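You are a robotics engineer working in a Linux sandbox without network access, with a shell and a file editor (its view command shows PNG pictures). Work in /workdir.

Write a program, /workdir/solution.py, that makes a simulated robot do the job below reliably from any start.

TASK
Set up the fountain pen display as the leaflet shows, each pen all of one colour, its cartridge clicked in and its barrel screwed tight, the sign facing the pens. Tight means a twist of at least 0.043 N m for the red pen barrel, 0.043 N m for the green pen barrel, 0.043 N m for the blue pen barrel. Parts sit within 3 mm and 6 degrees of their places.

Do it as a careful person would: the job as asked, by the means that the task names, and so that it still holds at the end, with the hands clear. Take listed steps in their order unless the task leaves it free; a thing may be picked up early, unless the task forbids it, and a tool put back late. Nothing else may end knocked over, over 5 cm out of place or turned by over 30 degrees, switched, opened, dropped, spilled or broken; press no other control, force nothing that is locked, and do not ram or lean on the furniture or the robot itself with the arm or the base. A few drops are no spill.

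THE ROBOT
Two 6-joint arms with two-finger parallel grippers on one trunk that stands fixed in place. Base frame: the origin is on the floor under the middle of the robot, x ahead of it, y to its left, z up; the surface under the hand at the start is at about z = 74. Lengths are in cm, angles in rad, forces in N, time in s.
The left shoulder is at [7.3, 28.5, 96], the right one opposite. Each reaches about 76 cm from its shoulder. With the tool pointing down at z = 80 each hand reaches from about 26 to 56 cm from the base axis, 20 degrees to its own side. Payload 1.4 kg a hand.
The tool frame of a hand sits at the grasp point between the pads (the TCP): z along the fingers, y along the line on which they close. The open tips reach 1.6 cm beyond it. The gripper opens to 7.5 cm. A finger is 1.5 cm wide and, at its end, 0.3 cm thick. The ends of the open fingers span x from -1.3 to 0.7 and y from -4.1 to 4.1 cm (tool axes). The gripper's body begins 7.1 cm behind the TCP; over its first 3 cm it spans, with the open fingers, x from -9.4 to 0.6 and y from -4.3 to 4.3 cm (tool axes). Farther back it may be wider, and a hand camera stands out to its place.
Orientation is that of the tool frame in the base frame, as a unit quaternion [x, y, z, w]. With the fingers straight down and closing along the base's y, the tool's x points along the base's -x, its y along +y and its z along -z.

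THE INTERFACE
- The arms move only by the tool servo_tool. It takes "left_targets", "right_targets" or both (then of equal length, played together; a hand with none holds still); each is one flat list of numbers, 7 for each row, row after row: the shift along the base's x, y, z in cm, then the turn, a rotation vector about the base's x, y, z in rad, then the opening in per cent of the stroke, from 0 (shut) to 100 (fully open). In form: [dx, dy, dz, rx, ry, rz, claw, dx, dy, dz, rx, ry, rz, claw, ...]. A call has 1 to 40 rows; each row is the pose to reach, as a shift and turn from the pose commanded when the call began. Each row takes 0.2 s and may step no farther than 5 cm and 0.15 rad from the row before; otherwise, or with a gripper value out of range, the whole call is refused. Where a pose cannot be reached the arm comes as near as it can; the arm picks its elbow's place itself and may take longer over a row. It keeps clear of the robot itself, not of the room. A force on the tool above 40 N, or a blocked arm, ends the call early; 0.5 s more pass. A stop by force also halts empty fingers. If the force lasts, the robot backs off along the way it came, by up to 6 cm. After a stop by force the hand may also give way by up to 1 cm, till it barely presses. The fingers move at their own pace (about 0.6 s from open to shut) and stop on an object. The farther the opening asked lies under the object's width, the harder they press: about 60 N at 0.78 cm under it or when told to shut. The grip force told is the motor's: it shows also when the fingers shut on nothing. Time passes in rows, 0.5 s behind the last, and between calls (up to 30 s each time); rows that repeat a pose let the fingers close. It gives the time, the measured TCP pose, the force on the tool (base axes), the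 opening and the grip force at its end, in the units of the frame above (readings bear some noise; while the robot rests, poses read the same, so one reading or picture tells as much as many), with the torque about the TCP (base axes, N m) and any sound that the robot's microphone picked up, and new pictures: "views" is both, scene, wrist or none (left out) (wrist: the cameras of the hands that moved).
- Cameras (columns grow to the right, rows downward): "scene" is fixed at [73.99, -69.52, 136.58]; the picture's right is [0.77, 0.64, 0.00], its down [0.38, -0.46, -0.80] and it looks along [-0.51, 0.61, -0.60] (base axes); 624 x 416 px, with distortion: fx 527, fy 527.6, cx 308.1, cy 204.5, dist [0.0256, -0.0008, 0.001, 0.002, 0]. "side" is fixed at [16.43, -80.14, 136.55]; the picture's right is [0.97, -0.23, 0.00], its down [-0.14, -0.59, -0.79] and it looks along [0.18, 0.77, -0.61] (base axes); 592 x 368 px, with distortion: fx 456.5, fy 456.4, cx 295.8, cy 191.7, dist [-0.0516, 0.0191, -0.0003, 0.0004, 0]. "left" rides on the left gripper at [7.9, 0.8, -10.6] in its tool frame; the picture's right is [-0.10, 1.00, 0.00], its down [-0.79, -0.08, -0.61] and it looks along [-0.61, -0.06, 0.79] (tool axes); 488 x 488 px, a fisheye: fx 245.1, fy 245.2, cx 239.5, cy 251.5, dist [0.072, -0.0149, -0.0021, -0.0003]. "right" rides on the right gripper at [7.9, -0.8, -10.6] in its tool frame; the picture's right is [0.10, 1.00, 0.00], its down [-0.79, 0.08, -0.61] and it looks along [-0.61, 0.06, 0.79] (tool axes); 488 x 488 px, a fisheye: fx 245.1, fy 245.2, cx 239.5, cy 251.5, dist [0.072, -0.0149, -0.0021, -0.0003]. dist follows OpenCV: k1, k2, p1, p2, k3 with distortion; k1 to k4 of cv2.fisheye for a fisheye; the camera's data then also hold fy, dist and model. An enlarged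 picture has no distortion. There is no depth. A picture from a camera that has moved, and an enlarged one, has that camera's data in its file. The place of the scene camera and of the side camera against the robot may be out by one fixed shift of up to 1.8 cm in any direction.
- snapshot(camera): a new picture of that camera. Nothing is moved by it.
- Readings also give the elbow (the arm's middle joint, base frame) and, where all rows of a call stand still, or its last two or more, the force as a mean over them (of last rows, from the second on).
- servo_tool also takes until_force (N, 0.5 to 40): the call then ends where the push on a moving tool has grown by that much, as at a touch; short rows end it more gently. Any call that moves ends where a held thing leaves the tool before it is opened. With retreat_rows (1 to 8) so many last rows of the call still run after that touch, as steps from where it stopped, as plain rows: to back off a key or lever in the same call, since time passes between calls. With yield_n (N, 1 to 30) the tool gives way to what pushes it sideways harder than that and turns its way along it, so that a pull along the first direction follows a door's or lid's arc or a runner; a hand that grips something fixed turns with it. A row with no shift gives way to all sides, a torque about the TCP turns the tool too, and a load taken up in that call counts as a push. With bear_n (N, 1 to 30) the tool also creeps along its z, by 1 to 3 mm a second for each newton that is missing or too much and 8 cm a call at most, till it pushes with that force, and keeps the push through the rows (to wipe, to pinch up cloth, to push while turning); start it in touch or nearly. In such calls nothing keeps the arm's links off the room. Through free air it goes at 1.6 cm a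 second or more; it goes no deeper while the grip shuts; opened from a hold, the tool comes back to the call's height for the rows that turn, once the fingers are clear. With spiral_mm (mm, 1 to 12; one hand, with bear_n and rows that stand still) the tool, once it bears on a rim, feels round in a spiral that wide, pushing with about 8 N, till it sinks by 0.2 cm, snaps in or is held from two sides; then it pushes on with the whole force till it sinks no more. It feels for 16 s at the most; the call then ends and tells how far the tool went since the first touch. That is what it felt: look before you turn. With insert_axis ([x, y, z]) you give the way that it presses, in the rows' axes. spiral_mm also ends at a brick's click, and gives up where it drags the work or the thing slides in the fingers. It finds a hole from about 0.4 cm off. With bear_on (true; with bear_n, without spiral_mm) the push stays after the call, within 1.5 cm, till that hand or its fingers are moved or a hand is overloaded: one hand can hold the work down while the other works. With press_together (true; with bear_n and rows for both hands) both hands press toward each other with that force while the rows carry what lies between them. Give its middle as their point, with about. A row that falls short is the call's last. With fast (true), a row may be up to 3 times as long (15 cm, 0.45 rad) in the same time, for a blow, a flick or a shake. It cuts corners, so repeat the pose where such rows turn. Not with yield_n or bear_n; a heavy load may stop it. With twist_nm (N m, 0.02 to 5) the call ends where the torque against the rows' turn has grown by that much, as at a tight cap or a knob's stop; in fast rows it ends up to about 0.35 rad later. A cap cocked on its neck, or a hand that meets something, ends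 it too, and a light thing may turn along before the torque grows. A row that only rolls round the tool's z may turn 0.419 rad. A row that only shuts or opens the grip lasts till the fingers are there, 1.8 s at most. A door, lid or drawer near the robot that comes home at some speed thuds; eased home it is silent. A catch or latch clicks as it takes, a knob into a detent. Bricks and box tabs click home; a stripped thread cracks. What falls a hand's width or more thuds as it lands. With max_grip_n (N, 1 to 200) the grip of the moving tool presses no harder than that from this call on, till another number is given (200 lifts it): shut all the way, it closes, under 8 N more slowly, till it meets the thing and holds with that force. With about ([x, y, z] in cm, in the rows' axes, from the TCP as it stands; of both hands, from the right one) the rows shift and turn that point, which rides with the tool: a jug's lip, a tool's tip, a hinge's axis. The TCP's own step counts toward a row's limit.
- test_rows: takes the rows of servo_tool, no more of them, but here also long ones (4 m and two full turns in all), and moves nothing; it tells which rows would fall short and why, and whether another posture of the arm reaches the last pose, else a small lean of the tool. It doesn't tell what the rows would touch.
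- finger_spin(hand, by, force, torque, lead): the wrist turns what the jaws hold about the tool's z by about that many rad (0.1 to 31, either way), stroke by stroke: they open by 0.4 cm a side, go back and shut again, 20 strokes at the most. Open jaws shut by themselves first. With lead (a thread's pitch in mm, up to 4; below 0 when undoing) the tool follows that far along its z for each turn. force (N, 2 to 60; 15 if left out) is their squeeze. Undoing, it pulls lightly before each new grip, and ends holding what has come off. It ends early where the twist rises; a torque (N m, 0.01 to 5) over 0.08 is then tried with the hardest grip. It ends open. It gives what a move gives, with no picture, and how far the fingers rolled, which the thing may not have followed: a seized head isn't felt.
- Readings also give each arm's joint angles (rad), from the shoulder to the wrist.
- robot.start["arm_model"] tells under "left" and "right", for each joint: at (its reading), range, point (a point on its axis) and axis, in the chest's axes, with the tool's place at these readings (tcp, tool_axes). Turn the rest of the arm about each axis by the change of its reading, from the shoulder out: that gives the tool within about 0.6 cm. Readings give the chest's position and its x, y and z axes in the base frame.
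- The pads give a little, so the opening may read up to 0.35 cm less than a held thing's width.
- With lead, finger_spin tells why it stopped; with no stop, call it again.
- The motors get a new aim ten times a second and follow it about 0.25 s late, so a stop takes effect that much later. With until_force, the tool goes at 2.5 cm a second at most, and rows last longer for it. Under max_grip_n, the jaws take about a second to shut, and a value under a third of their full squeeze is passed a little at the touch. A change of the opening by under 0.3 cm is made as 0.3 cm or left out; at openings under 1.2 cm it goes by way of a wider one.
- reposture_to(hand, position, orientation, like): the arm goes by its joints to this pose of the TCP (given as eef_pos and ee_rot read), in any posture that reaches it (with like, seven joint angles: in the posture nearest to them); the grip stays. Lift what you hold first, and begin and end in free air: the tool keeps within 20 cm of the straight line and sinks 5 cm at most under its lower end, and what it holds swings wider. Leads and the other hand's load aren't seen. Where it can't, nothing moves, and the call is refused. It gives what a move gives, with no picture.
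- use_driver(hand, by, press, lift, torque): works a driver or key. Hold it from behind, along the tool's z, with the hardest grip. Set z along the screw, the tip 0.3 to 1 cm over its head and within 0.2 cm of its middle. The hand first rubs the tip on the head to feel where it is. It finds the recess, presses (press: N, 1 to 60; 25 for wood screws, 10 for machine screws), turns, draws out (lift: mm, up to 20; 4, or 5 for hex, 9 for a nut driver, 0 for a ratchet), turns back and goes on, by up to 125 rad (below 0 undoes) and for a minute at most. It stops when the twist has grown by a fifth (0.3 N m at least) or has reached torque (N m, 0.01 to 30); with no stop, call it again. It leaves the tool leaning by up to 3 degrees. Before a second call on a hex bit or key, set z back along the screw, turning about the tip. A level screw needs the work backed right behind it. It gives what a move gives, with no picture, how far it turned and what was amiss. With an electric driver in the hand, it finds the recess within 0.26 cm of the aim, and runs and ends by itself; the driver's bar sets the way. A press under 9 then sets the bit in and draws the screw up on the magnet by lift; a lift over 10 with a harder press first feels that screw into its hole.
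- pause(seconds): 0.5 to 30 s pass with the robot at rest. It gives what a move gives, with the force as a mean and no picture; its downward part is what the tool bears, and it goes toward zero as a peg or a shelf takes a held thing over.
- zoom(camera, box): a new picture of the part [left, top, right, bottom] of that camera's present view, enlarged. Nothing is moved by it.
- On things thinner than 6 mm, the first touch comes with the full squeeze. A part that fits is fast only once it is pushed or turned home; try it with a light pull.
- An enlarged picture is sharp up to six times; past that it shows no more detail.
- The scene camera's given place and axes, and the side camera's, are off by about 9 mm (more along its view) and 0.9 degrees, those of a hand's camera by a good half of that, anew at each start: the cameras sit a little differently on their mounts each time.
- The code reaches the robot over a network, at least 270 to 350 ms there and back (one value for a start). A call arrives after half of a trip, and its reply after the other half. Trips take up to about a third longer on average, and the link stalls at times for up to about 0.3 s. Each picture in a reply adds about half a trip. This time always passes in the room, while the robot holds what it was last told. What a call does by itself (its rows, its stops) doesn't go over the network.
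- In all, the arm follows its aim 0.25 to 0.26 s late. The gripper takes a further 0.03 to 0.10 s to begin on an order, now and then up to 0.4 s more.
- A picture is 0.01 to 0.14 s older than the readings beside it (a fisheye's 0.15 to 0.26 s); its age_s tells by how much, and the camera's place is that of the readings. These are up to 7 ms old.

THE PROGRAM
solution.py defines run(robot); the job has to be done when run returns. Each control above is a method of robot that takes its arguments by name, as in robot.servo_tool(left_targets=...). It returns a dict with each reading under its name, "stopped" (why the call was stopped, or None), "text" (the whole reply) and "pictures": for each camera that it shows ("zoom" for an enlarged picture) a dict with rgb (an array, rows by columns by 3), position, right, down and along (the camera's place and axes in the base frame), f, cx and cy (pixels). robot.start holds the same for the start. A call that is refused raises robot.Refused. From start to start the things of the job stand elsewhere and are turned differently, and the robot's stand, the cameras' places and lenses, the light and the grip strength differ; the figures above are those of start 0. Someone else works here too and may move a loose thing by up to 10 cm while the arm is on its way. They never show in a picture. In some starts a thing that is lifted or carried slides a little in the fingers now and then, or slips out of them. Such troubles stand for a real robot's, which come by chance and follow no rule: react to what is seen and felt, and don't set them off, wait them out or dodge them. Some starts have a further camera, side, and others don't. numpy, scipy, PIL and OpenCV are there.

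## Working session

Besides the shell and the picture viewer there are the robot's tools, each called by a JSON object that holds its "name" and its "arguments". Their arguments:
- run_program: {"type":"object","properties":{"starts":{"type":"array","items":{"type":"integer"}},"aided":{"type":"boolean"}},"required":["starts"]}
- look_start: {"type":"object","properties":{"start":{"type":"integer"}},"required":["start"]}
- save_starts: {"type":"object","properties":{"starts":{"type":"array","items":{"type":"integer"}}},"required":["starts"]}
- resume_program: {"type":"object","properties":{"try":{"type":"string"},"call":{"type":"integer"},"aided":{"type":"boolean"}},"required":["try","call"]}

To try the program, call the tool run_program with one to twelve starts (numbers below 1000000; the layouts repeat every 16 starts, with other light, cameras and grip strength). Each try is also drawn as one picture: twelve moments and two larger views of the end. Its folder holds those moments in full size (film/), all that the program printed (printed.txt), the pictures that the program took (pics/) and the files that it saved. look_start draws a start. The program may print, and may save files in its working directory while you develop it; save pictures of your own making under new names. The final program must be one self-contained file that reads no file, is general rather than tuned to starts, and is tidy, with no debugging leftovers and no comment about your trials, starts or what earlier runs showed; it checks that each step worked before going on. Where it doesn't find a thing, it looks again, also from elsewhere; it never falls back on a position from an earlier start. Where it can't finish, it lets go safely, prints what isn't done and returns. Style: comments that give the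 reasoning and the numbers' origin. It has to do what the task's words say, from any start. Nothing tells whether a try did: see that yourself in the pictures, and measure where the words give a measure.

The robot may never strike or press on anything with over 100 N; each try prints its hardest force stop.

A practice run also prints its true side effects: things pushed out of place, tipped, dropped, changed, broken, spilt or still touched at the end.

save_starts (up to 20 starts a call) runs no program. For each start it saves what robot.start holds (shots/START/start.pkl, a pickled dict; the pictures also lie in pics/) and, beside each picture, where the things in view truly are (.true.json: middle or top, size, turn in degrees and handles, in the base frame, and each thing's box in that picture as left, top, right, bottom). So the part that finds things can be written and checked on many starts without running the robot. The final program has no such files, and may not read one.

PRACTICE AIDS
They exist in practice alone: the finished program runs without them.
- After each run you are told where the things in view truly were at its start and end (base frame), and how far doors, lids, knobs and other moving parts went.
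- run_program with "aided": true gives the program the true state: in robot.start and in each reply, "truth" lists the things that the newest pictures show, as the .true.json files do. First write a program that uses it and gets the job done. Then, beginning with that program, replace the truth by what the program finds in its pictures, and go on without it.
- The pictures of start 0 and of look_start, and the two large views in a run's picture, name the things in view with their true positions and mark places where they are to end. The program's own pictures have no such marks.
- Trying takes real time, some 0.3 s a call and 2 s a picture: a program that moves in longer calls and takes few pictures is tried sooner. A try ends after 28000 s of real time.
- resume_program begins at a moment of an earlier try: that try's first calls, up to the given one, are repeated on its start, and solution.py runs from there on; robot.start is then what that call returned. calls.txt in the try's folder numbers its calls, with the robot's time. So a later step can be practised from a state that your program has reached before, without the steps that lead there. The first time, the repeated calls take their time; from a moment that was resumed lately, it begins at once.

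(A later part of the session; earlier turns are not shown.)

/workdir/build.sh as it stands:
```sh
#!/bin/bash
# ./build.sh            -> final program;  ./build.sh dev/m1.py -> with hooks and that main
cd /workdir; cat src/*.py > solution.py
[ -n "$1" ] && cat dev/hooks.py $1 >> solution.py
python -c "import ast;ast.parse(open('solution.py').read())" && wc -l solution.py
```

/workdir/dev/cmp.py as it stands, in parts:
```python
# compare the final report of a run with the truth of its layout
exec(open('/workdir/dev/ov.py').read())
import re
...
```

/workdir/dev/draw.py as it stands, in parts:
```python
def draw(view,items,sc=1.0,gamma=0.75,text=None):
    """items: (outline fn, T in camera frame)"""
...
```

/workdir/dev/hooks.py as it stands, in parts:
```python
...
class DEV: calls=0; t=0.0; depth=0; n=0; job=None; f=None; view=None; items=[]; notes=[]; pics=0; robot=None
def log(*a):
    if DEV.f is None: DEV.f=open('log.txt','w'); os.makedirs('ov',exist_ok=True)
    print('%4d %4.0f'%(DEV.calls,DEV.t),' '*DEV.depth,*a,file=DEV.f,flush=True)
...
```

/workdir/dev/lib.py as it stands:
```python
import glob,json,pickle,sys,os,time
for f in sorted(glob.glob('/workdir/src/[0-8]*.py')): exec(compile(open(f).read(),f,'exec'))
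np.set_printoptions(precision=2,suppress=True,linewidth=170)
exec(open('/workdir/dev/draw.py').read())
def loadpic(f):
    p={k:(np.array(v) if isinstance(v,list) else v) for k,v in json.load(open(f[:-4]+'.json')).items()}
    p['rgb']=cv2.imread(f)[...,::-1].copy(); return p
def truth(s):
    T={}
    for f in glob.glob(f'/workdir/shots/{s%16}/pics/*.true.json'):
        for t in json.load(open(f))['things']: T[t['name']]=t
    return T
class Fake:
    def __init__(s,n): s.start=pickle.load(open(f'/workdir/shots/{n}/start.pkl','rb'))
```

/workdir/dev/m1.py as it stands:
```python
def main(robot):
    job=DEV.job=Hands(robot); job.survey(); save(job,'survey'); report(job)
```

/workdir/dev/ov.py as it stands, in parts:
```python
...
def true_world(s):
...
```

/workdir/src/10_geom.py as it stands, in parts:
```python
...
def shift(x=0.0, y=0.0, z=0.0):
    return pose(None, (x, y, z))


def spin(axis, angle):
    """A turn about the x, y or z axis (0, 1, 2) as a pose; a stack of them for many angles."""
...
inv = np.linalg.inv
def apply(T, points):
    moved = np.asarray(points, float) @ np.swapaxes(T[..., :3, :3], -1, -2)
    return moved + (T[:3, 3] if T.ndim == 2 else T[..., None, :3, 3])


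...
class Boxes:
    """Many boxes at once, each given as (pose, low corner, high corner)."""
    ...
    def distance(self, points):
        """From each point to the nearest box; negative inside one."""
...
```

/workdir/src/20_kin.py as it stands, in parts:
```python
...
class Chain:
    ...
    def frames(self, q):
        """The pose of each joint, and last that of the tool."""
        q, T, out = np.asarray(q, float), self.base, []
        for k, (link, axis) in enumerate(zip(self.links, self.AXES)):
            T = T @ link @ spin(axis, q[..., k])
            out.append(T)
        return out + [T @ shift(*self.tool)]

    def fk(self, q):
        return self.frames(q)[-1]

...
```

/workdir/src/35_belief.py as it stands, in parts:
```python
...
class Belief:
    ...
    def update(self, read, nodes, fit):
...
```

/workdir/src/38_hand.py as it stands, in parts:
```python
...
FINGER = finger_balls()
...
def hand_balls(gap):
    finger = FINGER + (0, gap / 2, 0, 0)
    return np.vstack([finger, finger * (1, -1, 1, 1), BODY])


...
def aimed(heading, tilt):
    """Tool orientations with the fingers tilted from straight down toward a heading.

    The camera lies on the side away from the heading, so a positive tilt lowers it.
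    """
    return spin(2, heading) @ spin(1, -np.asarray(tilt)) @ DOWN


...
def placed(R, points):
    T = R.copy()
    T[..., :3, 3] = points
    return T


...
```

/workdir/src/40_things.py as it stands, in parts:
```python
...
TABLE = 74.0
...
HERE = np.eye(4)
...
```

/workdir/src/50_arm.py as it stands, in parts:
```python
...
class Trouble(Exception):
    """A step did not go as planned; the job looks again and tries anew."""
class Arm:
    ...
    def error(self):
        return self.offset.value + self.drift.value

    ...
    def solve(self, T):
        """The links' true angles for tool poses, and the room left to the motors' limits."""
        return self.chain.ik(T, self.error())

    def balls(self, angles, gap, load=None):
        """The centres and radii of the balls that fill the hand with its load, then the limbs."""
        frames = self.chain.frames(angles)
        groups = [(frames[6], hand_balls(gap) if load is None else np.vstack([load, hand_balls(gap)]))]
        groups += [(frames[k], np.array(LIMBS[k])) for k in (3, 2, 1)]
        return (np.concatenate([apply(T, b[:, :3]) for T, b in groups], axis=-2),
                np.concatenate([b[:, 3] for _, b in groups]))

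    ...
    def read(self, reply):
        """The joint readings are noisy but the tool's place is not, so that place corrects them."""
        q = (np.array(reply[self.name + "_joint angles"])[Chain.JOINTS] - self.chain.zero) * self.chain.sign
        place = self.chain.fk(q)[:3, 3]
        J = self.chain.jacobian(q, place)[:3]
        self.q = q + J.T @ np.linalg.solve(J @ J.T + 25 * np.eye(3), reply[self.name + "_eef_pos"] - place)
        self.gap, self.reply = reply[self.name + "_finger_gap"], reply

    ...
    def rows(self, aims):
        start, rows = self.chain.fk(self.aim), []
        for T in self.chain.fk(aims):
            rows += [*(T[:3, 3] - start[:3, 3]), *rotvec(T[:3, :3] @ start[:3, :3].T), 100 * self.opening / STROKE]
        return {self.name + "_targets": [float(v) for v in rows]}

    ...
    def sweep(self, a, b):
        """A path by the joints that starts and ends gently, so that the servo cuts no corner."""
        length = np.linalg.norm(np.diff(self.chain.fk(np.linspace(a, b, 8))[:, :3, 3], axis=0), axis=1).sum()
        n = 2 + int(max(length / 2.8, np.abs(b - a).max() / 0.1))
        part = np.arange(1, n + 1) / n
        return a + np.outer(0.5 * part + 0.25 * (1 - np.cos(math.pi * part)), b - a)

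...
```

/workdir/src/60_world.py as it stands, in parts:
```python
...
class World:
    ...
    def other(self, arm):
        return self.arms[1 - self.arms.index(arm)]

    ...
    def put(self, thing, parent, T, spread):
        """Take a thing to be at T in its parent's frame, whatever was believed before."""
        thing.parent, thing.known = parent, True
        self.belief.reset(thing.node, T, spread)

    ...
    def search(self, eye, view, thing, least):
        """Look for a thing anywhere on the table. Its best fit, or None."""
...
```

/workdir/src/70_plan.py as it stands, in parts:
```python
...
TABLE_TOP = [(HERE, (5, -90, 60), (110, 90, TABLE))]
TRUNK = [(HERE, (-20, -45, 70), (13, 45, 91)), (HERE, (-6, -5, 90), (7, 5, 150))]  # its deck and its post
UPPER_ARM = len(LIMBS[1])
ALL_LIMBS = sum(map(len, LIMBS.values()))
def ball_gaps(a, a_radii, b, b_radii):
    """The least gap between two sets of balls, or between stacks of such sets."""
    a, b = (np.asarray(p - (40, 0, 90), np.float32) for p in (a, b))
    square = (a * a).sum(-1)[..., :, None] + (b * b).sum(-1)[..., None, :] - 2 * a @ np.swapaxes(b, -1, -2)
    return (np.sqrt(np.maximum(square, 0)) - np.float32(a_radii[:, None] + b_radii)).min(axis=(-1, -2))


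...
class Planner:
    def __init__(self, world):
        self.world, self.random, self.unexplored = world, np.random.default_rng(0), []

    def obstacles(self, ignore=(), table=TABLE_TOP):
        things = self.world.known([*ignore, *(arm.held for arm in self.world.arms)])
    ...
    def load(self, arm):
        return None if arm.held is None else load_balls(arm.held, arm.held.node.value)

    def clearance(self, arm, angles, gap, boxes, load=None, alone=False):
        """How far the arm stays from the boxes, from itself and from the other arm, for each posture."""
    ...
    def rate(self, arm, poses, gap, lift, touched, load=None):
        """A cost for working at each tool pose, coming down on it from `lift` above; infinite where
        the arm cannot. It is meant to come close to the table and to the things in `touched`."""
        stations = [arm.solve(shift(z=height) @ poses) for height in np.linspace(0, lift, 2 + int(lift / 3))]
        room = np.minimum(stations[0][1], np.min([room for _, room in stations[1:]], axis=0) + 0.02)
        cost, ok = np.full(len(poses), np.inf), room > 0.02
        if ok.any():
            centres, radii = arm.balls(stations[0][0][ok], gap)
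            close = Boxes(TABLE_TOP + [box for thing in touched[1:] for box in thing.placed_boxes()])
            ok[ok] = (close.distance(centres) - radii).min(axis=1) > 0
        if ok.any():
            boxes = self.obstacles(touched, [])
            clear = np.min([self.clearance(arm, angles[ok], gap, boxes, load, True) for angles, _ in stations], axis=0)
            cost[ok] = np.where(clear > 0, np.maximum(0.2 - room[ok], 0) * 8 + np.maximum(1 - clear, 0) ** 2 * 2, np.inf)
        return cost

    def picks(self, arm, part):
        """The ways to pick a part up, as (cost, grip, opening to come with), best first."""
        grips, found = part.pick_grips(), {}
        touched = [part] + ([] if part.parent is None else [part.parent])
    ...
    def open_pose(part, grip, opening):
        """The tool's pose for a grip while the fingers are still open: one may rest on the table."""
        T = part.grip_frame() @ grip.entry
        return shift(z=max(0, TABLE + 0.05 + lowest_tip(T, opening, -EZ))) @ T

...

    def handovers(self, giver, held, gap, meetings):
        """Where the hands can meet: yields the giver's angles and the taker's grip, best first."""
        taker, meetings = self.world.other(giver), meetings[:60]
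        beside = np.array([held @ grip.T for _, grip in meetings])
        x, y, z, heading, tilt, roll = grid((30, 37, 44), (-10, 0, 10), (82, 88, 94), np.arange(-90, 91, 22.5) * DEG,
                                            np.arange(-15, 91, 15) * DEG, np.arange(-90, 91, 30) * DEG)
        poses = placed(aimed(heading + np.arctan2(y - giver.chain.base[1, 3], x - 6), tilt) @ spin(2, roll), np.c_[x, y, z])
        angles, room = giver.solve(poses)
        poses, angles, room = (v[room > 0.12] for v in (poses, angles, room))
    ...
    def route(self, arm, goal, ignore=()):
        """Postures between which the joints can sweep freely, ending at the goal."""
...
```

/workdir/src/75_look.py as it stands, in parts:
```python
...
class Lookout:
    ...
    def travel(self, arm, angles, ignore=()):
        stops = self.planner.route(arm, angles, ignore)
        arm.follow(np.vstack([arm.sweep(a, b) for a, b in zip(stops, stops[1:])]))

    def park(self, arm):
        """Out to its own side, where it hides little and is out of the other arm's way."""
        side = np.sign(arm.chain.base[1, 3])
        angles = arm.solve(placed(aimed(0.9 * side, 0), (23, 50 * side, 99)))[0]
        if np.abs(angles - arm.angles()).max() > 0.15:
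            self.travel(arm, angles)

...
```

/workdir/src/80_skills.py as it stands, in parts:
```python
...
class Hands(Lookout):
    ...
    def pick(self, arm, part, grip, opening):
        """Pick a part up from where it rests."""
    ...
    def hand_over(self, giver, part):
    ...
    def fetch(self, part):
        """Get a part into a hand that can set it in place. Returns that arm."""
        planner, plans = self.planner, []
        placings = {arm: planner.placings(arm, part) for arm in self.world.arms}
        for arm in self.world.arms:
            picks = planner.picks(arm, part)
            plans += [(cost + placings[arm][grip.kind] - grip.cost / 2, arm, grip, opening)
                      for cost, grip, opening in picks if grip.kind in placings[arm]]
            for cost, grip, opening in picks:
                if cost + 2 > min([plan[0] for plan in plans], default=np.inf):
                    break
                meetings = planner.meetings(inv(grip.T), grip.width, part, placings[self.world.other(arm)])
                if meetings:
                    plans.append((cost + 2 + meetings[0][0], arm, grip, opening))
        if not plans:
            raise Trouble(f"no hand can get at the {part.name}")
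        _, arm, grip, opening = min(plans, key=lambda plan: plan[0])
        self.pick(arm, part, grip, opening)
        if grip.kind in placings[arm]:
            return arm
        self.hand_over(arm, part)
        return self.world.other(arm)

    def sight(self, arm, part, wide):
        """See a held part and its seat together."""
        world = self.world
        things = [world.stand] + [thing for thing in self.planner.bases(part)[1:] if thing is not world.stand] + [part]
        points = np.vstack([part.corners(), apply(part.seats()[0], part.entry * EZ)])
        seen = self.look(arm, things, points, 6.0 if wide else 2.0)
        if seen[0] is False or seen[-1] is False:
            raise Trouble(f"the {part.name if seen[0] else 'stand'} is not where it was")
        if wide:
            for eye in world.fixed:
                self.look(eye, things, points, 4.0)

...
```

```bash
cd /workdir/runs/011_start0 && grep -n -B8 'fetch red' log.txt | cut -c1-200 | tail -3; sed -n '/> fetch/,/Traceback/p' log.txt | cut -c1-220; cat > /workdir/dev/cp.py <<'EOF'
# load a checkpoint offline: exec this, then job=cp(path)
import types,sys,pickle,glob,os,time,json
_s=types.ModuleType('sol'); sys.modules['sol']=_s; _s.__dict__['__name__']='sol'
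for f in sorted(glob.glob('/workdir/src/[0-8]*.py')): exec(compile(open(f).read(),f,'exec'),_s.__dict__)
exec(open('/workdir/dev/draw.py').read(),_s.__dict__)
globals().update({k:v for k,v in _s.__dict__.items() if not k.startswith('__')})
np.set_printoptions(precision=2,suppress=True,linewidth=170)
def cp(path): return pickle.load(open(path,'rb'))[0]
def loadpic(f):
    p={k:(np.array(v) if isinstance(v,list) else v) for k,v in json.load(open(f[:-4]+'.json')).items()}
    p['rgb']=cv2.imread(f)[...,::-1].copy(); return p
EOF
cd /workdir; cat > /tmp/a.py <<'EOF'
exec(open('/workdir/dev/cp.py').read())
job=cp('runs/011_start0/cp_survey.pkl'); w=job.world; P=job.planner; nib=w.nibs['red']; arm=w.arms[0]
pk=P.picks(arm,nib)
for c,g,o in pk[:5]:
    T=P.open_pose(nib,g,o); print(round(c,2),o,T[:3,3],T[:3,2],T[:3,0],arm.solve(T))
T=shift(z=5.4)@P.open_pose(nib,*pk[0][1:])
st=P.route(arm,arm.solve(T)[0]); print(st)
path=np.vstack([arm.sweep(a,b) for a,b in zip(st,st[1:])]); print(len(path))
for q in path[-4:]:
    print([F[:3,3].round(1).tolist() for F in arm.chain.frames(q-arm.error())], P.clearance(arm,q[None],3,Boxes(TRUNK)))
EOF
python /tmp/a.py
```

```text
91-  51  105    = left offsets [-0.96  0.22  0.    0.66 -0.49  7.6 ] sd [0.2  0.45 0.78 0.38 0.13 0.2 ] sag [ 1.08  4.39 -3.41 -2.6   2.84 -0.54]
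92-  51  105    = right offsets [-0.48  1.28 -1.45  3.98  0.43 -0.98] sd [0.22 0.44 0.63 0.32 0.14 0.24] sag [-1.87 -2.58  0.4  -0.31 -2.24  2.82]
93:  51  105  > fetch red nib unit
  51  105  > fetch red nib unit
  51  105   > pick left red nib unit grip(tilt -102 w 1.26 span 1.26 c 0.1) 2.76
  52  112    !! servo_tool None left hand out of reach, approached as far as the arm can: row 21 (row 21: the arm would meet the robot's body; short by 1.2 cm and 0.0 rad)
  52  112  Traceback (most recent call last):
0.08 2.76 [27.32 26.08 75.65] [ 0.  0. -1.] [-0.74 -0.67 -0.  ] (array([-0.04,  0.34,  2.46,  0.33, -0.  , -0.78]), np.float64(0.5887831827310157))
0.09 2.76 [27.04 25.82 75.72] [ 0.15  0.14 -0.98] [0.72 0.66 0.21] (array([-0.55,  0.22,  2.76,  0.1 , -0.2 ,  1.86]), np.float64(0.28900053817661386))
0.09 2.76 [27.13 25.9  75.74] [ 0.15  0.14 -0.98] [-0.72 -0.66 -0.21] (array([-0.16,  0.22,  2.61,  0.18, -0.16, -0.89]), np.float64(0.44626478018290494))
0.32 2.76 [27.24 26.   75.65] [ 0.  0. -1.] [0.74 0.67 0.  ] (array([-0.37,  0.2 ,  2.68,  0.26, -0.  ,  2.03]), np.float64(0.16045066394778232))
0.39 2.76 [26.81 25.61 75.71] [ 0.31  0.29 -0.91] [0.67 0.61 0.42] (array([-0.75,  0.35,  2.79, -0.04, -0.43,  1.66]), np.float64(0.26157564440335546))
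[[-0.37  0.73  0.97  1.44 -0.    1.9 ]
 [-0.04  0.15  2.4   0.59 -0.   -0.78]]
28
[[6.0, 30.0, 96.0], [8.0, 29.9, 96.0], [12.9, 29.7, 121.9], [32.5, 28.8, 106.0], [32.6, 28.8, 98.6], [32.6, 28.8, 98.6], [29.4, 25.9, 82.0]] [5.85]
[[6.0, 30.0, 96.0], [8.0, 29.9, 96.0], [12.6, 29.8, 122.0], [31.8, 29.1, 105.7], [31.9, 29.1, 98.3], [31.9, 29.1, 98.3], [28.9, 25.9, 81.6]] [5.58]
[[6.0, 30.0, 96.0], [8.0, 29.9, 96.0], [12.2, 29.8, 122.1], [31.1, 29.3, 105.3], [31.2, 29.3, 98.0], [31.2, 29.3, 98.0], [28.4, 25.9, 81.3]] [5.4]
[[6.0, 30.0, 96.0], [8.0, 30.0, 96.0], [11.9, 29.9, 122.1], [30.5, 29.5, 105.1], [30.6, 29.4, 97.7], [30.6, 29.4, 97.7], [28.1, 25.9, 81.1]] [5.27]
```

```bash
cd /workdir/runs/011_start0 && ls . film | head -40; cat printed.txt; grep -n 'left .* rows' log.txt | tail -4 | cut -c1-200
```

```text
.:
calls.txt
cp_survey.pkl
film
film.png
fits.pkl
log.txt
ov
pics
printed.txt
solution.py

film:
00_0s.png
01_9s.png
02_14s.png
03_29s.png
04_37s.png
05_53s.png
06_58s.png
07_78s.png
08_89s.png
09_95s.png
10_105s.png
11_112s.png
EXC Trouble('the left arm did not get there: no room')
calls 52 pics 35 t 112 cpu 9
30:  20   37       left 15 rows at [38.7 -9.1 94.7] miss mm [-0.  -0.3 -0.4] q [ 1  0  1  0  3 -6]
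36:  23   44       left 29 rows at [47.2  4.4 93.9] miss mm [0.8 0.8 0.6] q [  0   0  -7   3 -10   2]
43:  26   53       left 22 rows at [23.1 49.9 98.8] miss mm [ 1. -1. -2.] q [-4  4  4 -3  3  6]
73:  49  105       left 21 rows at [50.7 17.3 94.3] miss mm [-1.5  1.7  2.1] q [  2 -10   8   1   1  -2]
```

View /workdir/runs/011_start0/film.png

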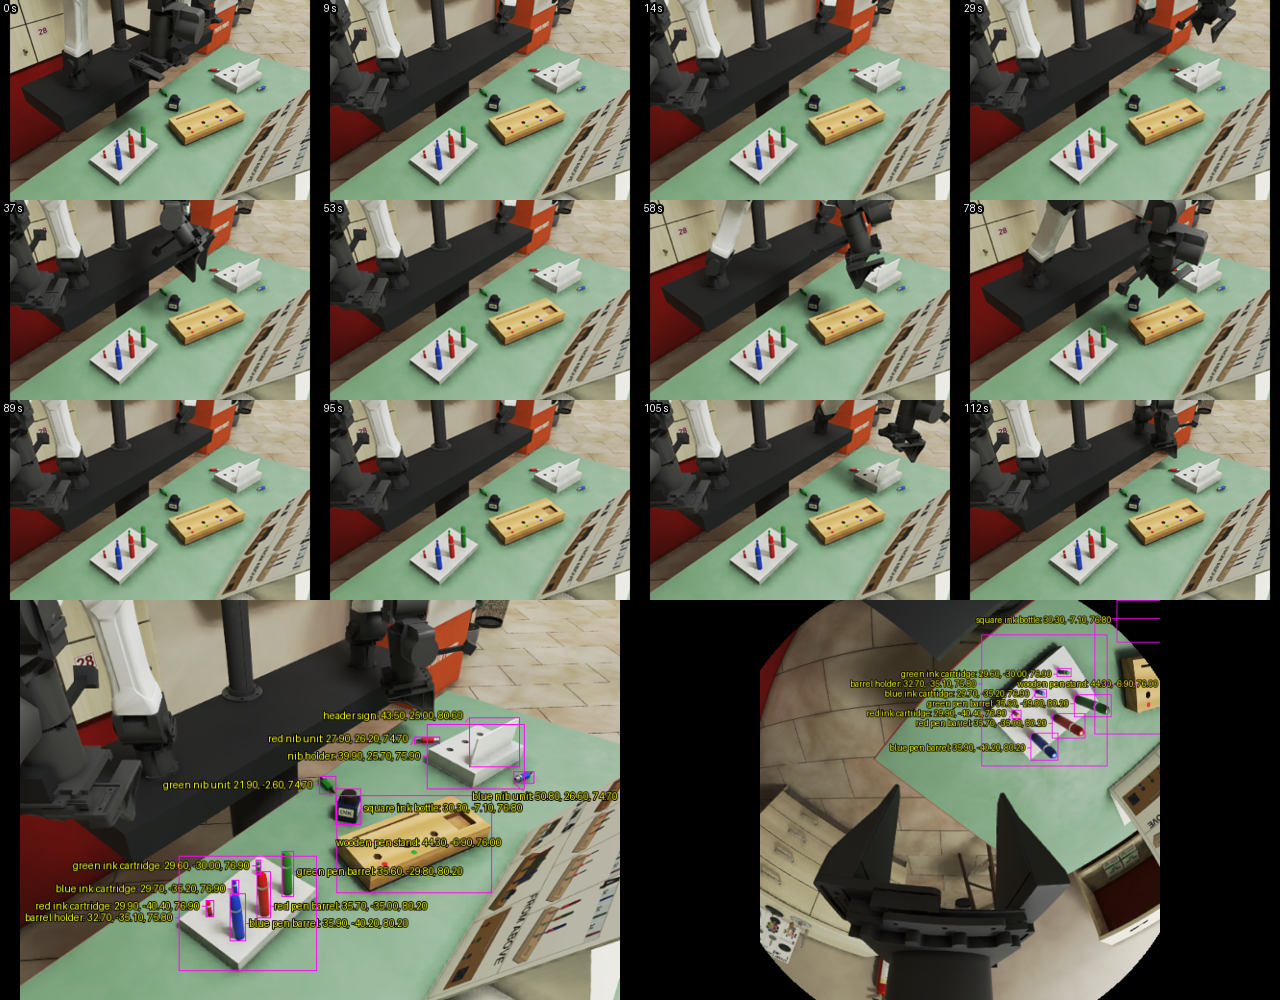

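```bash
cd /workdir && cat > dev/m3.py <<'EOF'
def main(robot):
    import re
    job=DEV.job=Hands(robot); w=job.world
    job.planner.unexplored=[(HERE,(14,-70,TABLE),(90,70,85))]
    out=[]; rng=np.random.default_rng(1)
    for arm in w.arms:
        job.park(w.other(arm)); side=np.sign(arm.chain.base[1,3])
        job.travel(arm,arm.solve(placed(aimed(0,0),(36,20*side,95)))[0])
        n=0
        while n<110:
            R=aimed(rng.uniform(-3.1,3.1),rng.uniform(-0.6,1.0))@spin(2,rng.uniform(-.5,.5))
            y,z=rng.uniform(-20,50)*side,rng.uniform(75.5,92)
            Ts=np.array([placed(R,(x,y,z)) for x in np.arange(38,14,-0.75)])
            q,room=arm.solve(Ts)
            k=np.argmax(room<0.02) if (room<0.02).any() else len(Ts)
            if k<12: continue
            q=q[:k]; lead=np.linspace(arm.aim,q[0],6)[1:-1]
            try: r=robot.test_rows(**arm.rows(np.vstack([lead,q])))
            except robot.Refused as e: log('ref',e); continue
            n+=1; out.append((arm.name,np.vstack([lead,q]),r['text']))
    pickle.dump(out,open('guard.pkl','wb')); DEV.job=None
EOF
./build.sh dev/m3.py
```

```text
2151 solution.py
```

{"name": "run_program", "arguments": {"starts": [0]}}

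```text
start 0: the program ran to its end; ended at 85 s after 224 calls; force stops 0; side effects: none; picture: runs/012_start0/film.png
truly, at the start (base frame, cm): wooden pen stand middle [44.3, -6.9, 76.0], turned 69.0 degrees; red nib unit middle [27.9, 26.2, 74.7], turned 131.0 degrees; green nib unit middle [21.9, -2.6, 74.7], turned -111.0 degrees; blue nib unit middle [50.8, 26.6, 74.7], turned -18.0 degrees; header sign middle [43.5, 25.0, 80.6], turned -101.0 degrees; square ink bottle middle [30.3, -7.1, 76.8], turned -156.0 degrees; red ink cartridge middle [29.9, -40.4, 76.9], turned -88.0 degrees; red pen barrel middle [35.7, -35.0, 80.2], turned -88.0 degrees; green ink cartridge middle [29.6, -30.0, 76.9], turned -88.0 degrees; green pen barrel middle [35.6, -29.8, 80.2], turned -88.0 degrees; blue ink cartridge middle [29.7, -35.2, 76.9], turned -88.0 degrees; blue pen barrel middle [35.9, -40.2, 80.2], turned -88.0 degrees; barrel holder middle [32.7, -35.1, 75.8], turned -88.0 degrees; nib holder middle [39.9, 25.7, 75.9], turned -101.0 degrees; fountain pen leaflet middle [68.9, -10.6, 87.3], turned -87.0 degrees
truly, at the end (base frame, cm): wooden pen stand middle [44.3, -6.9, 76.0], turned 69.0 degrees; red nib unit middle [27.9, 26.2, 74.7], turned 131.0 degrees; green nib unit middle [21.9, -2.6, 74.7], turned -111.0 degrees; blue nib unit middle [50.8, 26.6, 74.7], turned -18.0 degrees; header sign middle [43.5, 25.0, 80.6], turned -101.0 degrees; square ink bottle middle [30.3, -7.1, 76.8], turned -156.0 degrees; red ink cartridge middle [29.9, -40.4, 76.9], turned -88.0 degrees; red pen barrel middle [35.7, -35.0, 80.2], turned -88.0 degrees; green ink cartridge middle [29.6, -30.0, 76.9], turned -88.0 degrees; green pen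 barrel middle [35.6, -29.8, 80.2], turned -88.0 degrees; blue ink cartridge middle [29.7, -35.2, 76.9], turned -88.0 degrees; blue pen barrel middle [35.9, -40.2, 80.2], turned -88.0 degrees; barrel holder middle [32.7, -35.1, 75.8], turned -88.0 degrees; fountain pen leaflet middle [68.9, -10.6, 87.3], turned -87.0 degrees; nib holder middle [39.9, 25.7, 75.9], turned -101.0 degrees
calls 224 pics 0 t 49 cpu 1
```

```bash
cd /workdir && cat > /tmp/a.py <<'EOF'
exec(open('/workdir/dev/cp.py').read())
import re,collections
out=pickle.load(open('runs/012_start0/guard.pkl','rb'))
for o in out[:4]: print(len(o[1]),o[2][:600],'\n')
print(collections.Counter(m for o in out for m in set(re.findall(r'row \d+: ([a-z\' ]+)',o[2]))))
EOF
python /tmp/a.py
```

```text
36 left hand would fall short: row 14, 15, 16, 17, 18, 19, 20, 21, 22, 23, 24, 25, 26, 27, 28, 29, 30, 31, 32, 33, 34, 35, 36 (row 14: the arm would meet the robot's body; short by 0.8 cm and 0.0 rad; no clear posture reaches the last pose from here) 

20 left hand would fall short: row 16, 17, 18, 19, 20 (row 16: the arm would meet the robot's body; short by 1.0 cm and 0.0 rad; no clear posture reaches the last pose from here; it does with the tool turned by [-0.367, 0.14, -0.349] rad about the base axes) 

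36 left hand would fall short: row 26, 27, 28, 29, 30, 31, 32, 33, 34, 35, 36 (row 26: the arm would meet the robot's body; short by 0.9 cm and 0.0 rad; no clear posture reaches the last pose from here) 

36 every row is in reach 

Counter({"the arm would meet the robot's body": 163})
```

```bash
cd /workdir && cat > /tmp/a.py <<'EOF'
exec(open('/workdir/dev/cp.py').read())
import re,collections
out=pickle.load(open('runs/012_start0/guard.pkl','rb'))
job=cp('runs/011_start0/cp_survey.pkl'); w=job.world
A={a.name:a for a in w.arms}
D=[]
for name,q,t in out:
    m=re.search(r'\(row (\d+): the arm would meet the robot.s body; short by ([\d.]+)',t)
    k=int(m[1])-1 if m else None
    if k is not None and k<5: continue
    D.append((name,q[4:k] if m else q[4:],q[k] if m else None,float(m[2]) if m else 0))
pickle.dump(D,open('/tmp/D.pkl','wb'))
hit=[d for d in D if d[2] is not None]
print(len(D),len(hit))
hb=hand_balls(7.5); nf=2*len(FINGER)
for name,ok,bad,sh in hit[:45]:
    a=A[name]; T=a.chain.fk(bad); c,r=a.balls(bad,7.5); c=c[:-UPPER_ARM];r=r[:-UPPER_ARM]
    d=Boxes(TRUNK).distance(c)-r; k=d.argmin()
    cam=apply(T,(8.9,0,-11.8))
    print(name[0],T[:3,3].round(0),'z',T[:3,2].round(1),'cam',cam.round(0),'sh',sh,'clear %.1f'%d[k],'finger' if k<nf else hb[k,:3].round(0) if k<len(hb) else 'limb%d'%(k-len(hb)),c[k].round(0))
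EOF
python /tmp/a.py
```

```text
220 163
l [31. 46. 81.] z [ 0.8  0.1 -0.6] cam [17. 42. 81.] sh 0.8 clear 1.4 [  9.   0. -12.] [17. 42. 81.]
l [30. 18. 76.] z [ 0.6 -0.3 -0.7] cam [17. 24. 79.] sh 1.0 clear 0.8 [  9.   0. -12.] [17. 24. 79.]
l [22. 35. 81.] z [-0.   0.3 -1. ] cam [24. 24. 90.] sh 0.9 clear 1.8 finger [16. 41. 87.]
l [17. 34. 86.] z [-0.4 -0.  -0.9] cam [ 14.  35. 100.] sh 0.8 clear 2.8 finger [16. 30. 85.]
l [24. 36. 79.] z [ 0.3  0.6 -0.8] cam [20. 22. 83.] sh 0.6 clear 3.3 [-1.  3. -7.] [19. 34. 84.]
l [17. 30. 89.] z [-0.1  0.5 -0.8] cam [ 18.  31. 104.] sh 0.7 clear -1.7 finger [13. 20. 89.]
l [18. 36. 91.] z [-0.1  0.2 -1. ] cam [ 18.  42. 105.] sh 0.8 clear 0.5 finger [14. 36. 91.]
l [20. 10. 85.] z [-0.1 -0.1 -1. ] cam [29. 16. 95.] sh 0.7 clear -1.2 finger [13. 11. 91.]
l [16. 24. 89.] z [ 0.1  0.1 -1. ] cam [  8.  18. 100.] sh 0.7 clear 0.1 finger [14. 28. 91.]
l [16. 50. 80.] z [ 0.1 -0.2 -1. ] cam [ 8. 58. 89.] sh 0.4 clear 0.5 finger [13. 47. 85.]
l [20. 33. 87.] z [-0.   0.5 -0.9] cam [ 18.  35. 101.] sh 0.6 clear 1.4 finger [16. 29. 91.]
l [22. 27. 83.] z [-0. -0. -1.] cam [28. 34. 95.] sh 1.0 clear -0.9 finger [13. 23. 88.]
l [30.  6. 83.] z [ 0.6  0.3 -0.7] cam [17. -0. 86.] sh 1.0 clear 1.4 [  9.   0. -12.] [17. -0. 86.]
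l [20. 34. 89.] z [ 0.1 -0.3 -0.9] cam [19. 46. 97.] sh 0.5 clear 1.1 finger [15. 34. 92.]
l [20. 28. 84.] z [-0.   0.3 -0.9] cam [17. 16. 92.] sh 0.9 clear 1.2 [  9.   0. -12.] [17. 16. 92.]
l [22. 17. 78.] z [ 0.  -0.1 -1. ] cam [21.  9. 91.] sh 0.7 clear 3.1 finger [17. 18. 83.]
l [28. 29. 84.] z [ 0.6 -0.5 -0.6] cam [17. 39. 84.] sh 0.9 clear 1.1 [  9.   0. -12.] [17. 39. 84.]
l [22. 43. 76.] z [ 0.   0.1 -1. ] cam [24. 34. 87.] sh 0.9 clear 2.4 finger [16. 47. 81.]
l [22. 35. 80.] z [ 0.   0.4 -0.9] cam [23. 22. 88.] sh 1.0 clear 2.2 finger [16. 40. 87.]
l [20. 27. 85.] z [-0.4 -0.3 -0.9] cam [21. 24. 99.] sh 0.7 clear 2.9 finger [16. 29. 85.]
l [20. 16. 78.] z [-0.4 -0.7 -0.6] cam [25. 30. 78.] sh 0.6 clear 2.7 finger [16. 16. 78.]
l [21. 46. 76.] z [-0.1  0.4 -0.9] cam [22. 33. 83.] sh 0.5 clear 3.1 finger [17. 44. 81.]
l [25. 22. 80.] z [ 0.  0. -1.] cam [28. 30. 92.] sh 0.5 clear 3.2 finger [17. 16. 85.]
l [20. 32. 86.] z [-0.   0.1 -1. ] cam [16. 38. 99.] sh 0.4 clear 1.9 finger [16. 28. 91.]
l [19. 28. 78.] z [-0.4 -0.3 -0.9] cam [18. 27. 93.] sh 0.9 clear 1.9 finger [15. 30. 77.]
l [16. 23. 76.] z [-0.4  0.1 -0.9] cam [14. 25. 90.] sh 1.0 clear -1.9 [  9.   0. -12.] [14. 25. 90.]
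l [22. 15. 83.] z [ 0.1 -0.3 -1. ] cam [20. 27. 91.] sh 0.7 clear 2.2 finger [16. 15. 88.]
l [22. -2. 82.] z [ 0.2 -0.2 -1. ] cam [13.  6. 91.] sh 0.5 clear -2.5 [  9.   0. -12.] [13.  6. 91.]
l [23. -1. 80.] z [ 0.  -0.3 -0.9] cam [24. 11. 89.] sh 0.5 clear 2.4 finger [17. -7. 87.]
l [20. -3. 84.] z [-0.2 -0.4 -0.9] cam [23.  9. 91.] sh 1.0 clear 1.3 finger [15. -6. 91.]
l [23.  1. 78.] z [ 0.1 -0.7 -0.7] cam [20. 16. 79.] sh 0.6 clear 3.3 finger [17.  4. 82.]
l [18. 15. 76.] z [ 0. -0. -1.] cam [ 9. 17. 88.] sh 0.7 clear -5.8 [  9.   0. -12.] [ 9. 17. 88.]
l [20. 11. 86.] z [-0.2 -0.3 -0.9] cam [ 18.   7. 100.] sh 0.6 clear 2.6 finger [17. 15. 91.]
l [18.  5. 84.] z [ 0.3 -0.3 -0.9] cam [ 7. 12. 91.] sh 0.8 clear -2.7 [  9.   0. -12.] [ 7. 12. 91.]
l [18. -2. 77.] z [ 0. -0. -1.] cam [ 9. -0. 89.] sh 1.0 clear -4.9 [  9.   0. -12.] [ 9. -0. 89.]
l [23. -1. 80.] z [ 0.2 -0.6 -0.8] cam [18. 13. 83.] sh 0.8 clear 2.4 [  9.   0. -12.] [18. 13. 83.]
l [24.  8. 81.] z [ 0.   0.1 -1. ] cam [26. 16. 94.] sh 0.7 clear 2.8 finger [17.  1. 86.]
l [22. 30. 81.] z [ 0.   0.1 -1. ] cam [19. 20. 91.] sh 0.4 clear 2.9 [  9.   0. -12.] [19. 20. 91.]
l [17. 17. 78.] z [-0.2 -0.  -1. ] cam [11. 16. 91.] sh 0.7 clear -2.4 [  9.   0. -12.] [11. 16. 91.]
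l [20. 36. 86.] z [ 0.  -0.1 -1. ] cam [18. 46. 97.] sh 0.7 clear 1.1 finger [15. 35. 91.]
l [ 30. -13.  82.] z [ 0.7  0.3 -0.7] cam [ 17. -21.  84.] sh 1.1 clear 1.8 [  9.   0. -12.] [ 17. -21.  84.]
l [17. 40. 79.] z [ 0.1  0.  -1. ] cam [ 7. 40. 90.] sh 0.9 clear -3.4 [  9.   0. -12.] [ 7. 40. 90.]
l [16. 36. 90.] z [ 0.1 -0.2 -1. ] cam [ 17.  29. 103.] sh 1.0 clear -1.8 finger [11. 37. 89.]
l [22. 19. 88.] z [ 0.5 -0.5 -0.7] cam [11. 28. 90.] sh 1.0 clear -3.4 [  9.   0. -12.] [11. 28. 90.]
l [16. 32. 77.] z [-0.5  0.2 -0.8] cam [13. 30. 91.] sh 0.9 clear -2.2 [  9.   0. -12.] [13. 30. 91.]
```

```bash
cd /workdir && cat > /tmp/a.py <<'EOF'
exec(open('/workdir/dev/cp.py').read())
from scipy.optimize import differential_evolution
D=pickle.load(open('/tmp/D.pkl','rb'))
job=cp('runs/011_start0/cp_survey.pkl'); w=job.world
A={a.name:a for a in w.arms}
C=[];L=[]
for name,ok,bad,sh in D:
    a=A[name]
    if len(ok): C.append(a.balls(ok[-1],7.5)[0]); L.append(0)
    if bad is not None: C.append(a.balls(bad,7.5)[0]); L.append(1)
C=np.array(C)[:,:-UPPER_ARM]; L=np.array(L); r=a.balls(ok[-1],7.5)[1][:-UPPER_ARM]
hb=hand_balls(7.5); nf=2*len(FINGER)
grp=np.zeros(len(r),int); grp[nf:]=1; grp[len(hb)-5:len(hb)]=2; grp[len(hb):]=3
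def dist(p):
    B=Boxes([(HERE,(-20,-p[2],p[3]),(p[0],p[2],p[1])),(HERE,(-6,-5,80),(7,5,150))])
    return (B.distance(C)-r-np.array([p[4],p[5],p[6],0])[grp])
def loss(p):
    d=dist(p).min(axis=1); return np.where(L==1,np.maximum(d,0),np.maximum(-d,0)).clip(0,2).sum()
res=differential_evolution(loss,[(10,20),(80,95),(35,60),(60,85),(-1,3),(-1,3),(-1,3)],seed=1,maxiter=40,popsize=10)
print(res.x,res.fun); d=dist(res.x); k=d.argmin(axis=1); m=d.min(axis=1)
print('hit',np.percentile(m[L==1],[0,5,25,50,75,95,100]),'ok',np.percentile(m[L==0],[0,5,25,50]))
for i in np.flatnonzero((L==1)&(m>0.7)|(L==0)&(m<-0.7)): print(L[i],m[i].round(1),grp[k[i]],C[i,k[i]].round(0))
EOF
timeout 500 python /tmp/a.py
```

```text
[15.74 85.44 43.23 79.9   0.62 -0.9  -1.  ] 64.42438059158387
hit [-3.65 -0.83 -0.55 -0.32 -0.03  2.35  6.42] ok [-6.47 -1.1   0.1   0.43]
1 1.9 0 [13. 31. 88.]
1 3.8 0 [14. 36. 90.]
1 1.3 0 [14. 27. 88.]
0 -5.2 3 [  6.   1. 114.]
1 2.3 0 [12. 36. 89.]
1 3.1 2 [11. 28. 90.]
1 1.3 0 [11. 24. 88.]
1 2.5 0 [13. 33. 89.]
1 6.4 0 [20. 47. 90.]
0 -2.8 3 [  8.   6. 117.]
1 0.8 0 [13. 44. 87.]
0 -0.8 0 [16. 17. 86.]
1 2.8 2 [ 11. -30.  90.]
0 -3.1 3 [  8.  -4. 114.]
1 3.1 0 [ 20. -37.  86.]
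0 -1.1 2 [  7.  -6. 103.]
1 1.1 0 [19. 12. 86.]
1 2.4 0 [ 16. -31.  89.]
0 -1.9 3 [  9.  -2. 111.]
1 2.4 0 [ 15. -23.  89.]
1 3.2 0 [ 15. -35.  89.]
1 2.3 0 [ 14. -29.  89.]
0 -6.5 3 [  5.   0. 114.]
1 2.0 0 [ 19. -42.  87.]
1 1.9 2 [ 11. -32.  89.]
0 -5.9 3 [  5.  -2. 110.]
0 -1.8 3 [  9.  -7. 118.]
0 -1.0 2 [ 6. -6. 92.]
0 -1.7 2 [  7.  -2. 102.]
0 -1.9 3 [  4.  -7. 106.]
0 -1.1 3 [  4.  -8. 103.]
0 -2.5 2 [ 6. -1. 89.]
```

```bash
cd /workdir && cat > /tmp/a.py <<'EOF'
exec(open('/workdir/dev/cp.py').read())
D=pickle.load(open('/tmp/D.pkl','rb'))
job=cp('runs/011_start0/cp_survey.pkl'); w=job.world; P=job.planner; nib=w.nibs['red']; arm=w.arms[0]
A={a.name:a for a in w.arms}
B=Boxes([(HERE,(-20,-44,78),(16,44,86))])
def info(a,q,gap):
    c,r=a.balls(q,gap); n=len(c)-ALL_LIMBS; F=a.chain.frames(q)
    d=B.distance(c[:-UPPER_ARM])-r[:-UPPER_ARM]
    base=np.hypot(*(c[:n,:2]-a.chain.base[:2,3]).T); base=np.hypot(base,np.maximum(c[:n,2]-98,0))-r[:n]
    return 'q %s tcp %s deck %.1f base %.1f cam %s'%(q.round(2),F[6][:3,3].round(0),d.min(),base.min(),c[n-5].round(0))+' up %.1f'%ball_gaps(c[:n],r[:n],c[-UPPER_ARM:],r[-UPPER_ARM:])+' fore %.1f'%ball_gaps(c[:n],r[:n],c[-UPPER_ARM-5:-UPPER_ARM],r[-UPPER_ARM-5:-UPPER_ARM]),d.min()
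pk=P.picks(arm,nib)
T=shift(z=5.4)@P.open_pose(nib,*pk[0][1:])
st=P.route(arm,arm.solve(T)[0]); path=np.vstack([arm.sweep(a,b) for a,b in zip(st,st[1:])])
for q in path[17:23]: print(info(arm,q-arm.error(),3)[0])
print()
for name,ok,bad,sh in D:
    if bad is not None:
        s,d=info(A[name],bad,7.5)
        if d>1: print(name[0],s)
EOF
timeout 500 python /tmp/a.py; python - <<'EOF'
import cv2
a=cv2.imread('/workdir/start0/pics/000_side.png'); b=cv2.imread('/workdir/runs/011_start0/film/11_112s.png'); print(a.shape,b.shape)
EOF
```

```text
q [-0.13  0.34  1.94  0.85  0.01 -0.06] tcp [35. 26. 85.] deck 12.2 base 17.4 cam [26. 27. 97.] up 9.4 fore -0.9
q [-0.11  0.31  2.    0.81  0.01 -0.17] tcp [34. 26. 85.] deck 11.1 base 16.6 cam [25. 26. 97.] up 9.1 fore -0.9
q [-0.1   0.29  2.06  0.78  0.01 -0.28] tcp [33. 26. 84.] deck 10.2 base 16.2 cam [24. 24. 96.] up 9.0 fore -0.9
q [-0.09  0.26  2.12  0.75  0.01 -0.38] tcp [32. 26. 84.] deck 9.4 base 15.9 cam [23. 23. 96.] up 9.2 fore -0.9
q [-0.08  0.24  2.17  0.72  0.01 -0.48] tcp [31. 26. 83.] deck 8.7 base 15.9 cam [23. 23. 95.] up 9.5 fore -0.9
q [-0.06  0.22  2.22  0.69  0.01 -0.57] tcp [31. 26. 83.] deck 8.1 base 15.9 cam [23. 22. 95.] up 9.9 fore -0.8

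l q [-0.78 -0.04  2.49  1.18 -0.33  0.68] tcp [17. 30. 89.] deck 2.0 base 6.1 cam [ 18.  31. 104.] up 3.4 fore -0.9
l q [-0.15 -0.51  2.53  1.21 -0.24  1.33] tcp [18. 36. 91.] deck 3.9 base 6.3 cam [ 18.  42. 105.] up 3.7 fore -0.9
l q [-0.34 -0.51  2.56  1.07 -0.09 -0.92] tcp [16. 24. 89.] deck 1.4 base 6.7 cam [  8.  18. 100.] up 4.3 fore -0.9
l q [ 1.03 -0.4   2.49  1.15  0.13 -0.73] tcp [16. 36. 90.] deck 2.4 base 6.7 cam [ 17.  29. 103.] up 3.6 fore -0.9
l q [-0.26 -0.87  2.87  0.42  0.42  0.14] tcp [22. 19. 88.] deck 1.6 base 2.3 cam [11. 28. 90.] up 5.0 fore -0.8
l q [-1.25 -0.3   2.51  1.11 -0.21  0.63] tcp [15. 23. 89.] deck 1.4 base 6.9 cam [ 16.  28. 103.] up 2.7 fore -0.9
l q [-0.1  -0.2   2.47  1.2  -0.26  0.67] tcp [16. 36. 90.] deck 2.6 base 6.5 cam [ 13.  39. 105.] up 3.4 fore -0.9
l q [ 0.83 -0.7   2.66  0.49  0.15 -0.12] tcp [23. 44. 92.] deck 6.2 base 5.1 cam [13. 34. 95.] up 3.8 fore -0.8
r q [ 0.13 -0.49  2.82  0.35  0.16  0.03] tcp [ 25. -30.  84.] deck 1.3 base 2.5 cam [ 11. -30.  90.] up 5.5 fore -0.8
r q [-0.26 -0.21  2.63  0.55 -0.03  0.28] tcp [ 23. -33.  83.] deck 3.3 base 5.0 cam [ 13. -28.  93.] up 3.8 fore -0.8
r q [ 0.05 -0.12  2.36  1.25 -0.13 -0.08] tcp [ 16. -28.  91.] deck 2.5 base 5.7 cam [ 11. -30. 105.] up -2.6 fore -0.9
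r q [-0.39 -0.94  2.73  1.08 -0.68 -1.01] tcp [ 18. -27.  90.] deck 2.4 base 4.2 cam [  7. -37.  93.] up 3.2 fore -0.8
r q [-0.37 -0.24  2.37  1.23 -0.12  0.07] tcp [ 16. -31.  91.] deck 3.3 base 5.4 cam [ 10. -30. 105.] up -2.5 fore -0.9
r q [ 0.02 -0.51  2.51  1.16  0.15  1.24] tcp [ 18. -28.  90.] deck 2.4 base 6.3 cam [ 15. -18. 100.] up 3.9 fore -0.9
r q [-0.63 -0.44  2.72  0.44 -0.12  0.17] tcp [ 23. -39.  85.] deck 2.1 base 4.1 cam [ 13. -31.  92.] up 4.5 fore -0.8
(368, 592, 3) (400, 640, 3)
```

View /workdir/runs/011_start0/film/11_112s.png

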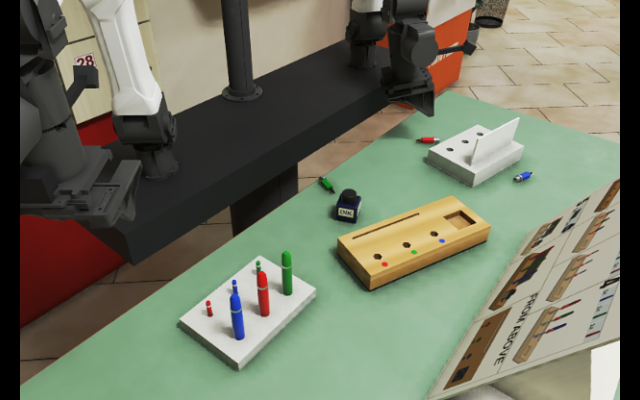

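```bash
cd /workdir && python - <<'EOF'
import re
p='src/70_plan.py'; s=open(p).read()
s=s.replace('''TRUNK = [(HERE, (-20, -45, 70), (13, 45, 91)), (HERE, (-6, -5, 90), (7, 5, 150))]  # its deck and its post
''','''# The robot's deck, post and shoulders, as large as its own guard takes them to be.
TRUNK = [(HERE, (-20, -45, 77), (16.8, 45, 87)), (HERE, (-6, -5, 87), (5, 5, 150)),
         (HERE, (0, 23, 87), (13, 37, 100)), (HERE, (0, -37, 87), (13, -23, 100))]
''')
s=s.replace('''self.world, self.random, self.unexplored = world, np.random.default_rng(0), []
''','''self.world, self.random, self.unexplored = world, np.random.default_rng(0), []
        self.failures = []  # (arm, tool pose) of tries that went wrong
''')
s=s.replace('''np.maximum(1 - clear, 0) ** 2 * 2, np.inf)
        return cost
''','''np.maximum(1 - clear, 0) ** 2 * 2, np.inf)
        for T in [T for failed, T in self.failures if failed is arm]:
            unlike = np.square((poses - T)[:, :3] / (0.5, 0.5, 0.5, 4)).sum(axis=(1, 2))
            cost += 1.2 * np.exp(-unlike)
        return cost
''')
s=s.replace('''    def handovers(self''','''    def fetching(self, part):
        """The best way to get a part into a hand that can set it in place, or None:
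        (cost, arm, grip, opening, whether it has to be passed to the other hand)."""
        plans, placings = [], {arm: self.placings(arm, part) for arm in self.world.arms}
        for arm in self.world.arms:
            picks = self.picks(arm, part)
            plans += [(cost + placings[arm][grip.kind] - grip.cost / 2, arm, grip, opening, False)
                      for cost, grip, opening in picks if grip.kind in placings[arm]]
            for cost, grip, opening in picks:
                if cost + 2 > min([plan[0] for plan in plans], default=np.inf):
                    break
                meetings = self.meetings(inv(grip.T), grip.width, part, placings[self.world.other(arm)])
                if meetings:
                    plans.append((cost + 2 + meetings[0][0], arm, grip, opening, True))
        return min(plans, key=lambda plan: plan[0], default=None)

    def handovers(self''')
open(p,'w').write(s)
p='src/80_skills.py'; s=open(p).read()
a=s.index('        planner, plans = self.planner, []'); b=s.index('    def sight(')
s=s[:a]+'''        plan = self.planner.fetching(part)
        if plan is None:
            raise Trouble(f"no hand can get at the {part.name}")
        _, arm, grip, opening, passed = plan
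        self.pick(arm, part, grip, opening)
        if not passed:
            return arm
        self.hand_over(arm, part)
        return self.world.other(arm)

'''+s[b:]
open(p,'w').write(s)
EOF
cat > dev/feas.py <<'EOF'
exec(open('/workdir/dev/ov.py').read())
def tilt(g): return math.degrees(math.atan2(-g.T[2,0],-g.T[2,2]))
for s in map(int,sys.argv[2:]):
    w=true_world(s); P=Planner(w); out=[]; t0=time.time()
    for a in w.arms:
        side=np.sign(a.chain.base[1,3]); a.q=a.solve(placed(aimed(0.9*side,0),(23,50*side,99)))[0]
    for part in [*w.nibs.values(),*w.cartridges.values(),*w.barrels.values(),w.sign,w.bottle]:
        if part.name.split()[-1][0] in sys.argv[1] or (part is w.bottle and 'o' in sys.argv[1]):
            pl=P.fetching(part)
            out.append('%s:%s'%(part.name[0]+part.name.split()[-1][0],'NONE' if pl is None else '%.1f%s%s'%(pl[0],pl[1].name[0],'>' if pl[4] else '')))
        w.put(part,part.base,part.seat,1e-6*np.eye(6))
    print(s,' '.join(out),'%.0fs'%(time.time()-t0),flush=True)
EOF
(OMP_NUM_THREADS=1 python dev/feas.py ucbs 0 1 2 3 4 5 6 7 > /tmp/f1 2>&1 &  OMP_NUM_THREADS=1 python dev/feas.py ucbs 8 9 10 11 12 13 14 15 > /tmp/f2 2>&1; wait); cat /tmp/f1 /tmp/f2
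```

```text
0 ru:2.4l> gu:3.8r> bu:2.0l> rc:0.2r gc:0.3r bc:0.3r rb:0.0r gb:0.0r bb:0.0r ss:0.3l bb:0.4l 3s
1 ru:2.8l> gu:2.3l> bu:6.9l> rc:0.6r gc:0.3r bc:0.0r rb:0.6r gb:0.3r bb:0.0r ss:5.0l> bb:0.3r 2s
2 ru:3.2l> gu:NONE bu:10.1l> rc:0.8l gc:0.6l bc:0.3l rb:1.1l gb:0.6l bb:1.3l ss:1.3l bb:5.4l 2s
3 ru:6.2l> gu:2.5r> bu:2.3l> rc:0.0r gc:0.0r bc:0.0r rb:0.1r gb:0.0r bb:0.0r ss:0.5l bb:0.3r 3s
4 ru:2.3l> gu:2.3l> bu:2.3l> rc:0.3r gc:0.3r bc:0.3r rb:0.3r gb:0.3r bb:0.6r ss:1.4l bb:1.4r 3s
5 ru:5.0l> gu:2.2l> bu:2.0l> rc:0.6r gc:0.3r bc:0.0r rb:0.6r gb:0.3r bb:0.0r ss:4.5l> bb:0.3r 2s
6 ru:2.2l> gu:2.3l> bu:NONE rc:0.3r gc:0.3r bc:0.3r rb:0.3r gb:0.3r bb:0.6r ss:9.3l> bb:0.3l 2s
7 ru:4.0l> gu:2.4r> bu:9.1l> rc:2.4r gc:1.1r bc:0.5r rb:2.4r gb:1.3r bb:0.6r ss:8.6l> bb:0.3r 2s
8 ru:3.7l> gu:2.5l> bu:2.3l> rc:1.1l gc:0.3l bc:0.3r rb:1.1r gb:0.6r bb:0.3r ss:4.6l> bb:0.3r 2s
9 ru:2.7r> gu:3.6l> bu:2.1l> rc:0.0r gc:0.0r bc:0.0r rb:0.0r gb:0.0r bb:0.0r ss:0.8l bb:1.1r 3s
10 ru:4.2l> gu:2.5l> bu:3.9l> rc:0.4r gc:0.3l bc:0.6l rb:0.6r gb:1.1l bb:1.7l ss:0.1l bb:8.5r> 2s
11 ru:6.9r> gu:4.7l> bu:2.1l> rc:0.0r gc:0.0r bc:0.0r rb:0.0r gb:0.0r bb:0.0r ss:2.7l bb:0.3r 2s
12 ru:5.4r> gu:9.1l> bu:2.1l> rc:0.0r gc:0.0r bc:0.0r rb:0.3r gb:0.3r bb:0.3r ss:0.8l bb:0.3r 3s
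13 ru:9.1l> gu:3.2l> bu:7.7l> rc:0.3r gc:0.6r bc:0.6r rb:0.6r gb:0.6r bb:1.1r ss:6.8l> bb:1.3l 3s
14 ru:2.2l> gu:4.9l> bu:NONE rc:0.0r gc:0.0r bc:0.0r rb:0.0r gb:0.0r bb:0.0r ss:1.0l bb:1.3r 2s
15 ru:2.8l> gu:2.0l> bu:2.0l> rc:0.0r gc:0.0r bc:0.0r rb:0.0r gb:0.0r bb:0.0r ss:4.7l> bb:0.7r 2s
```

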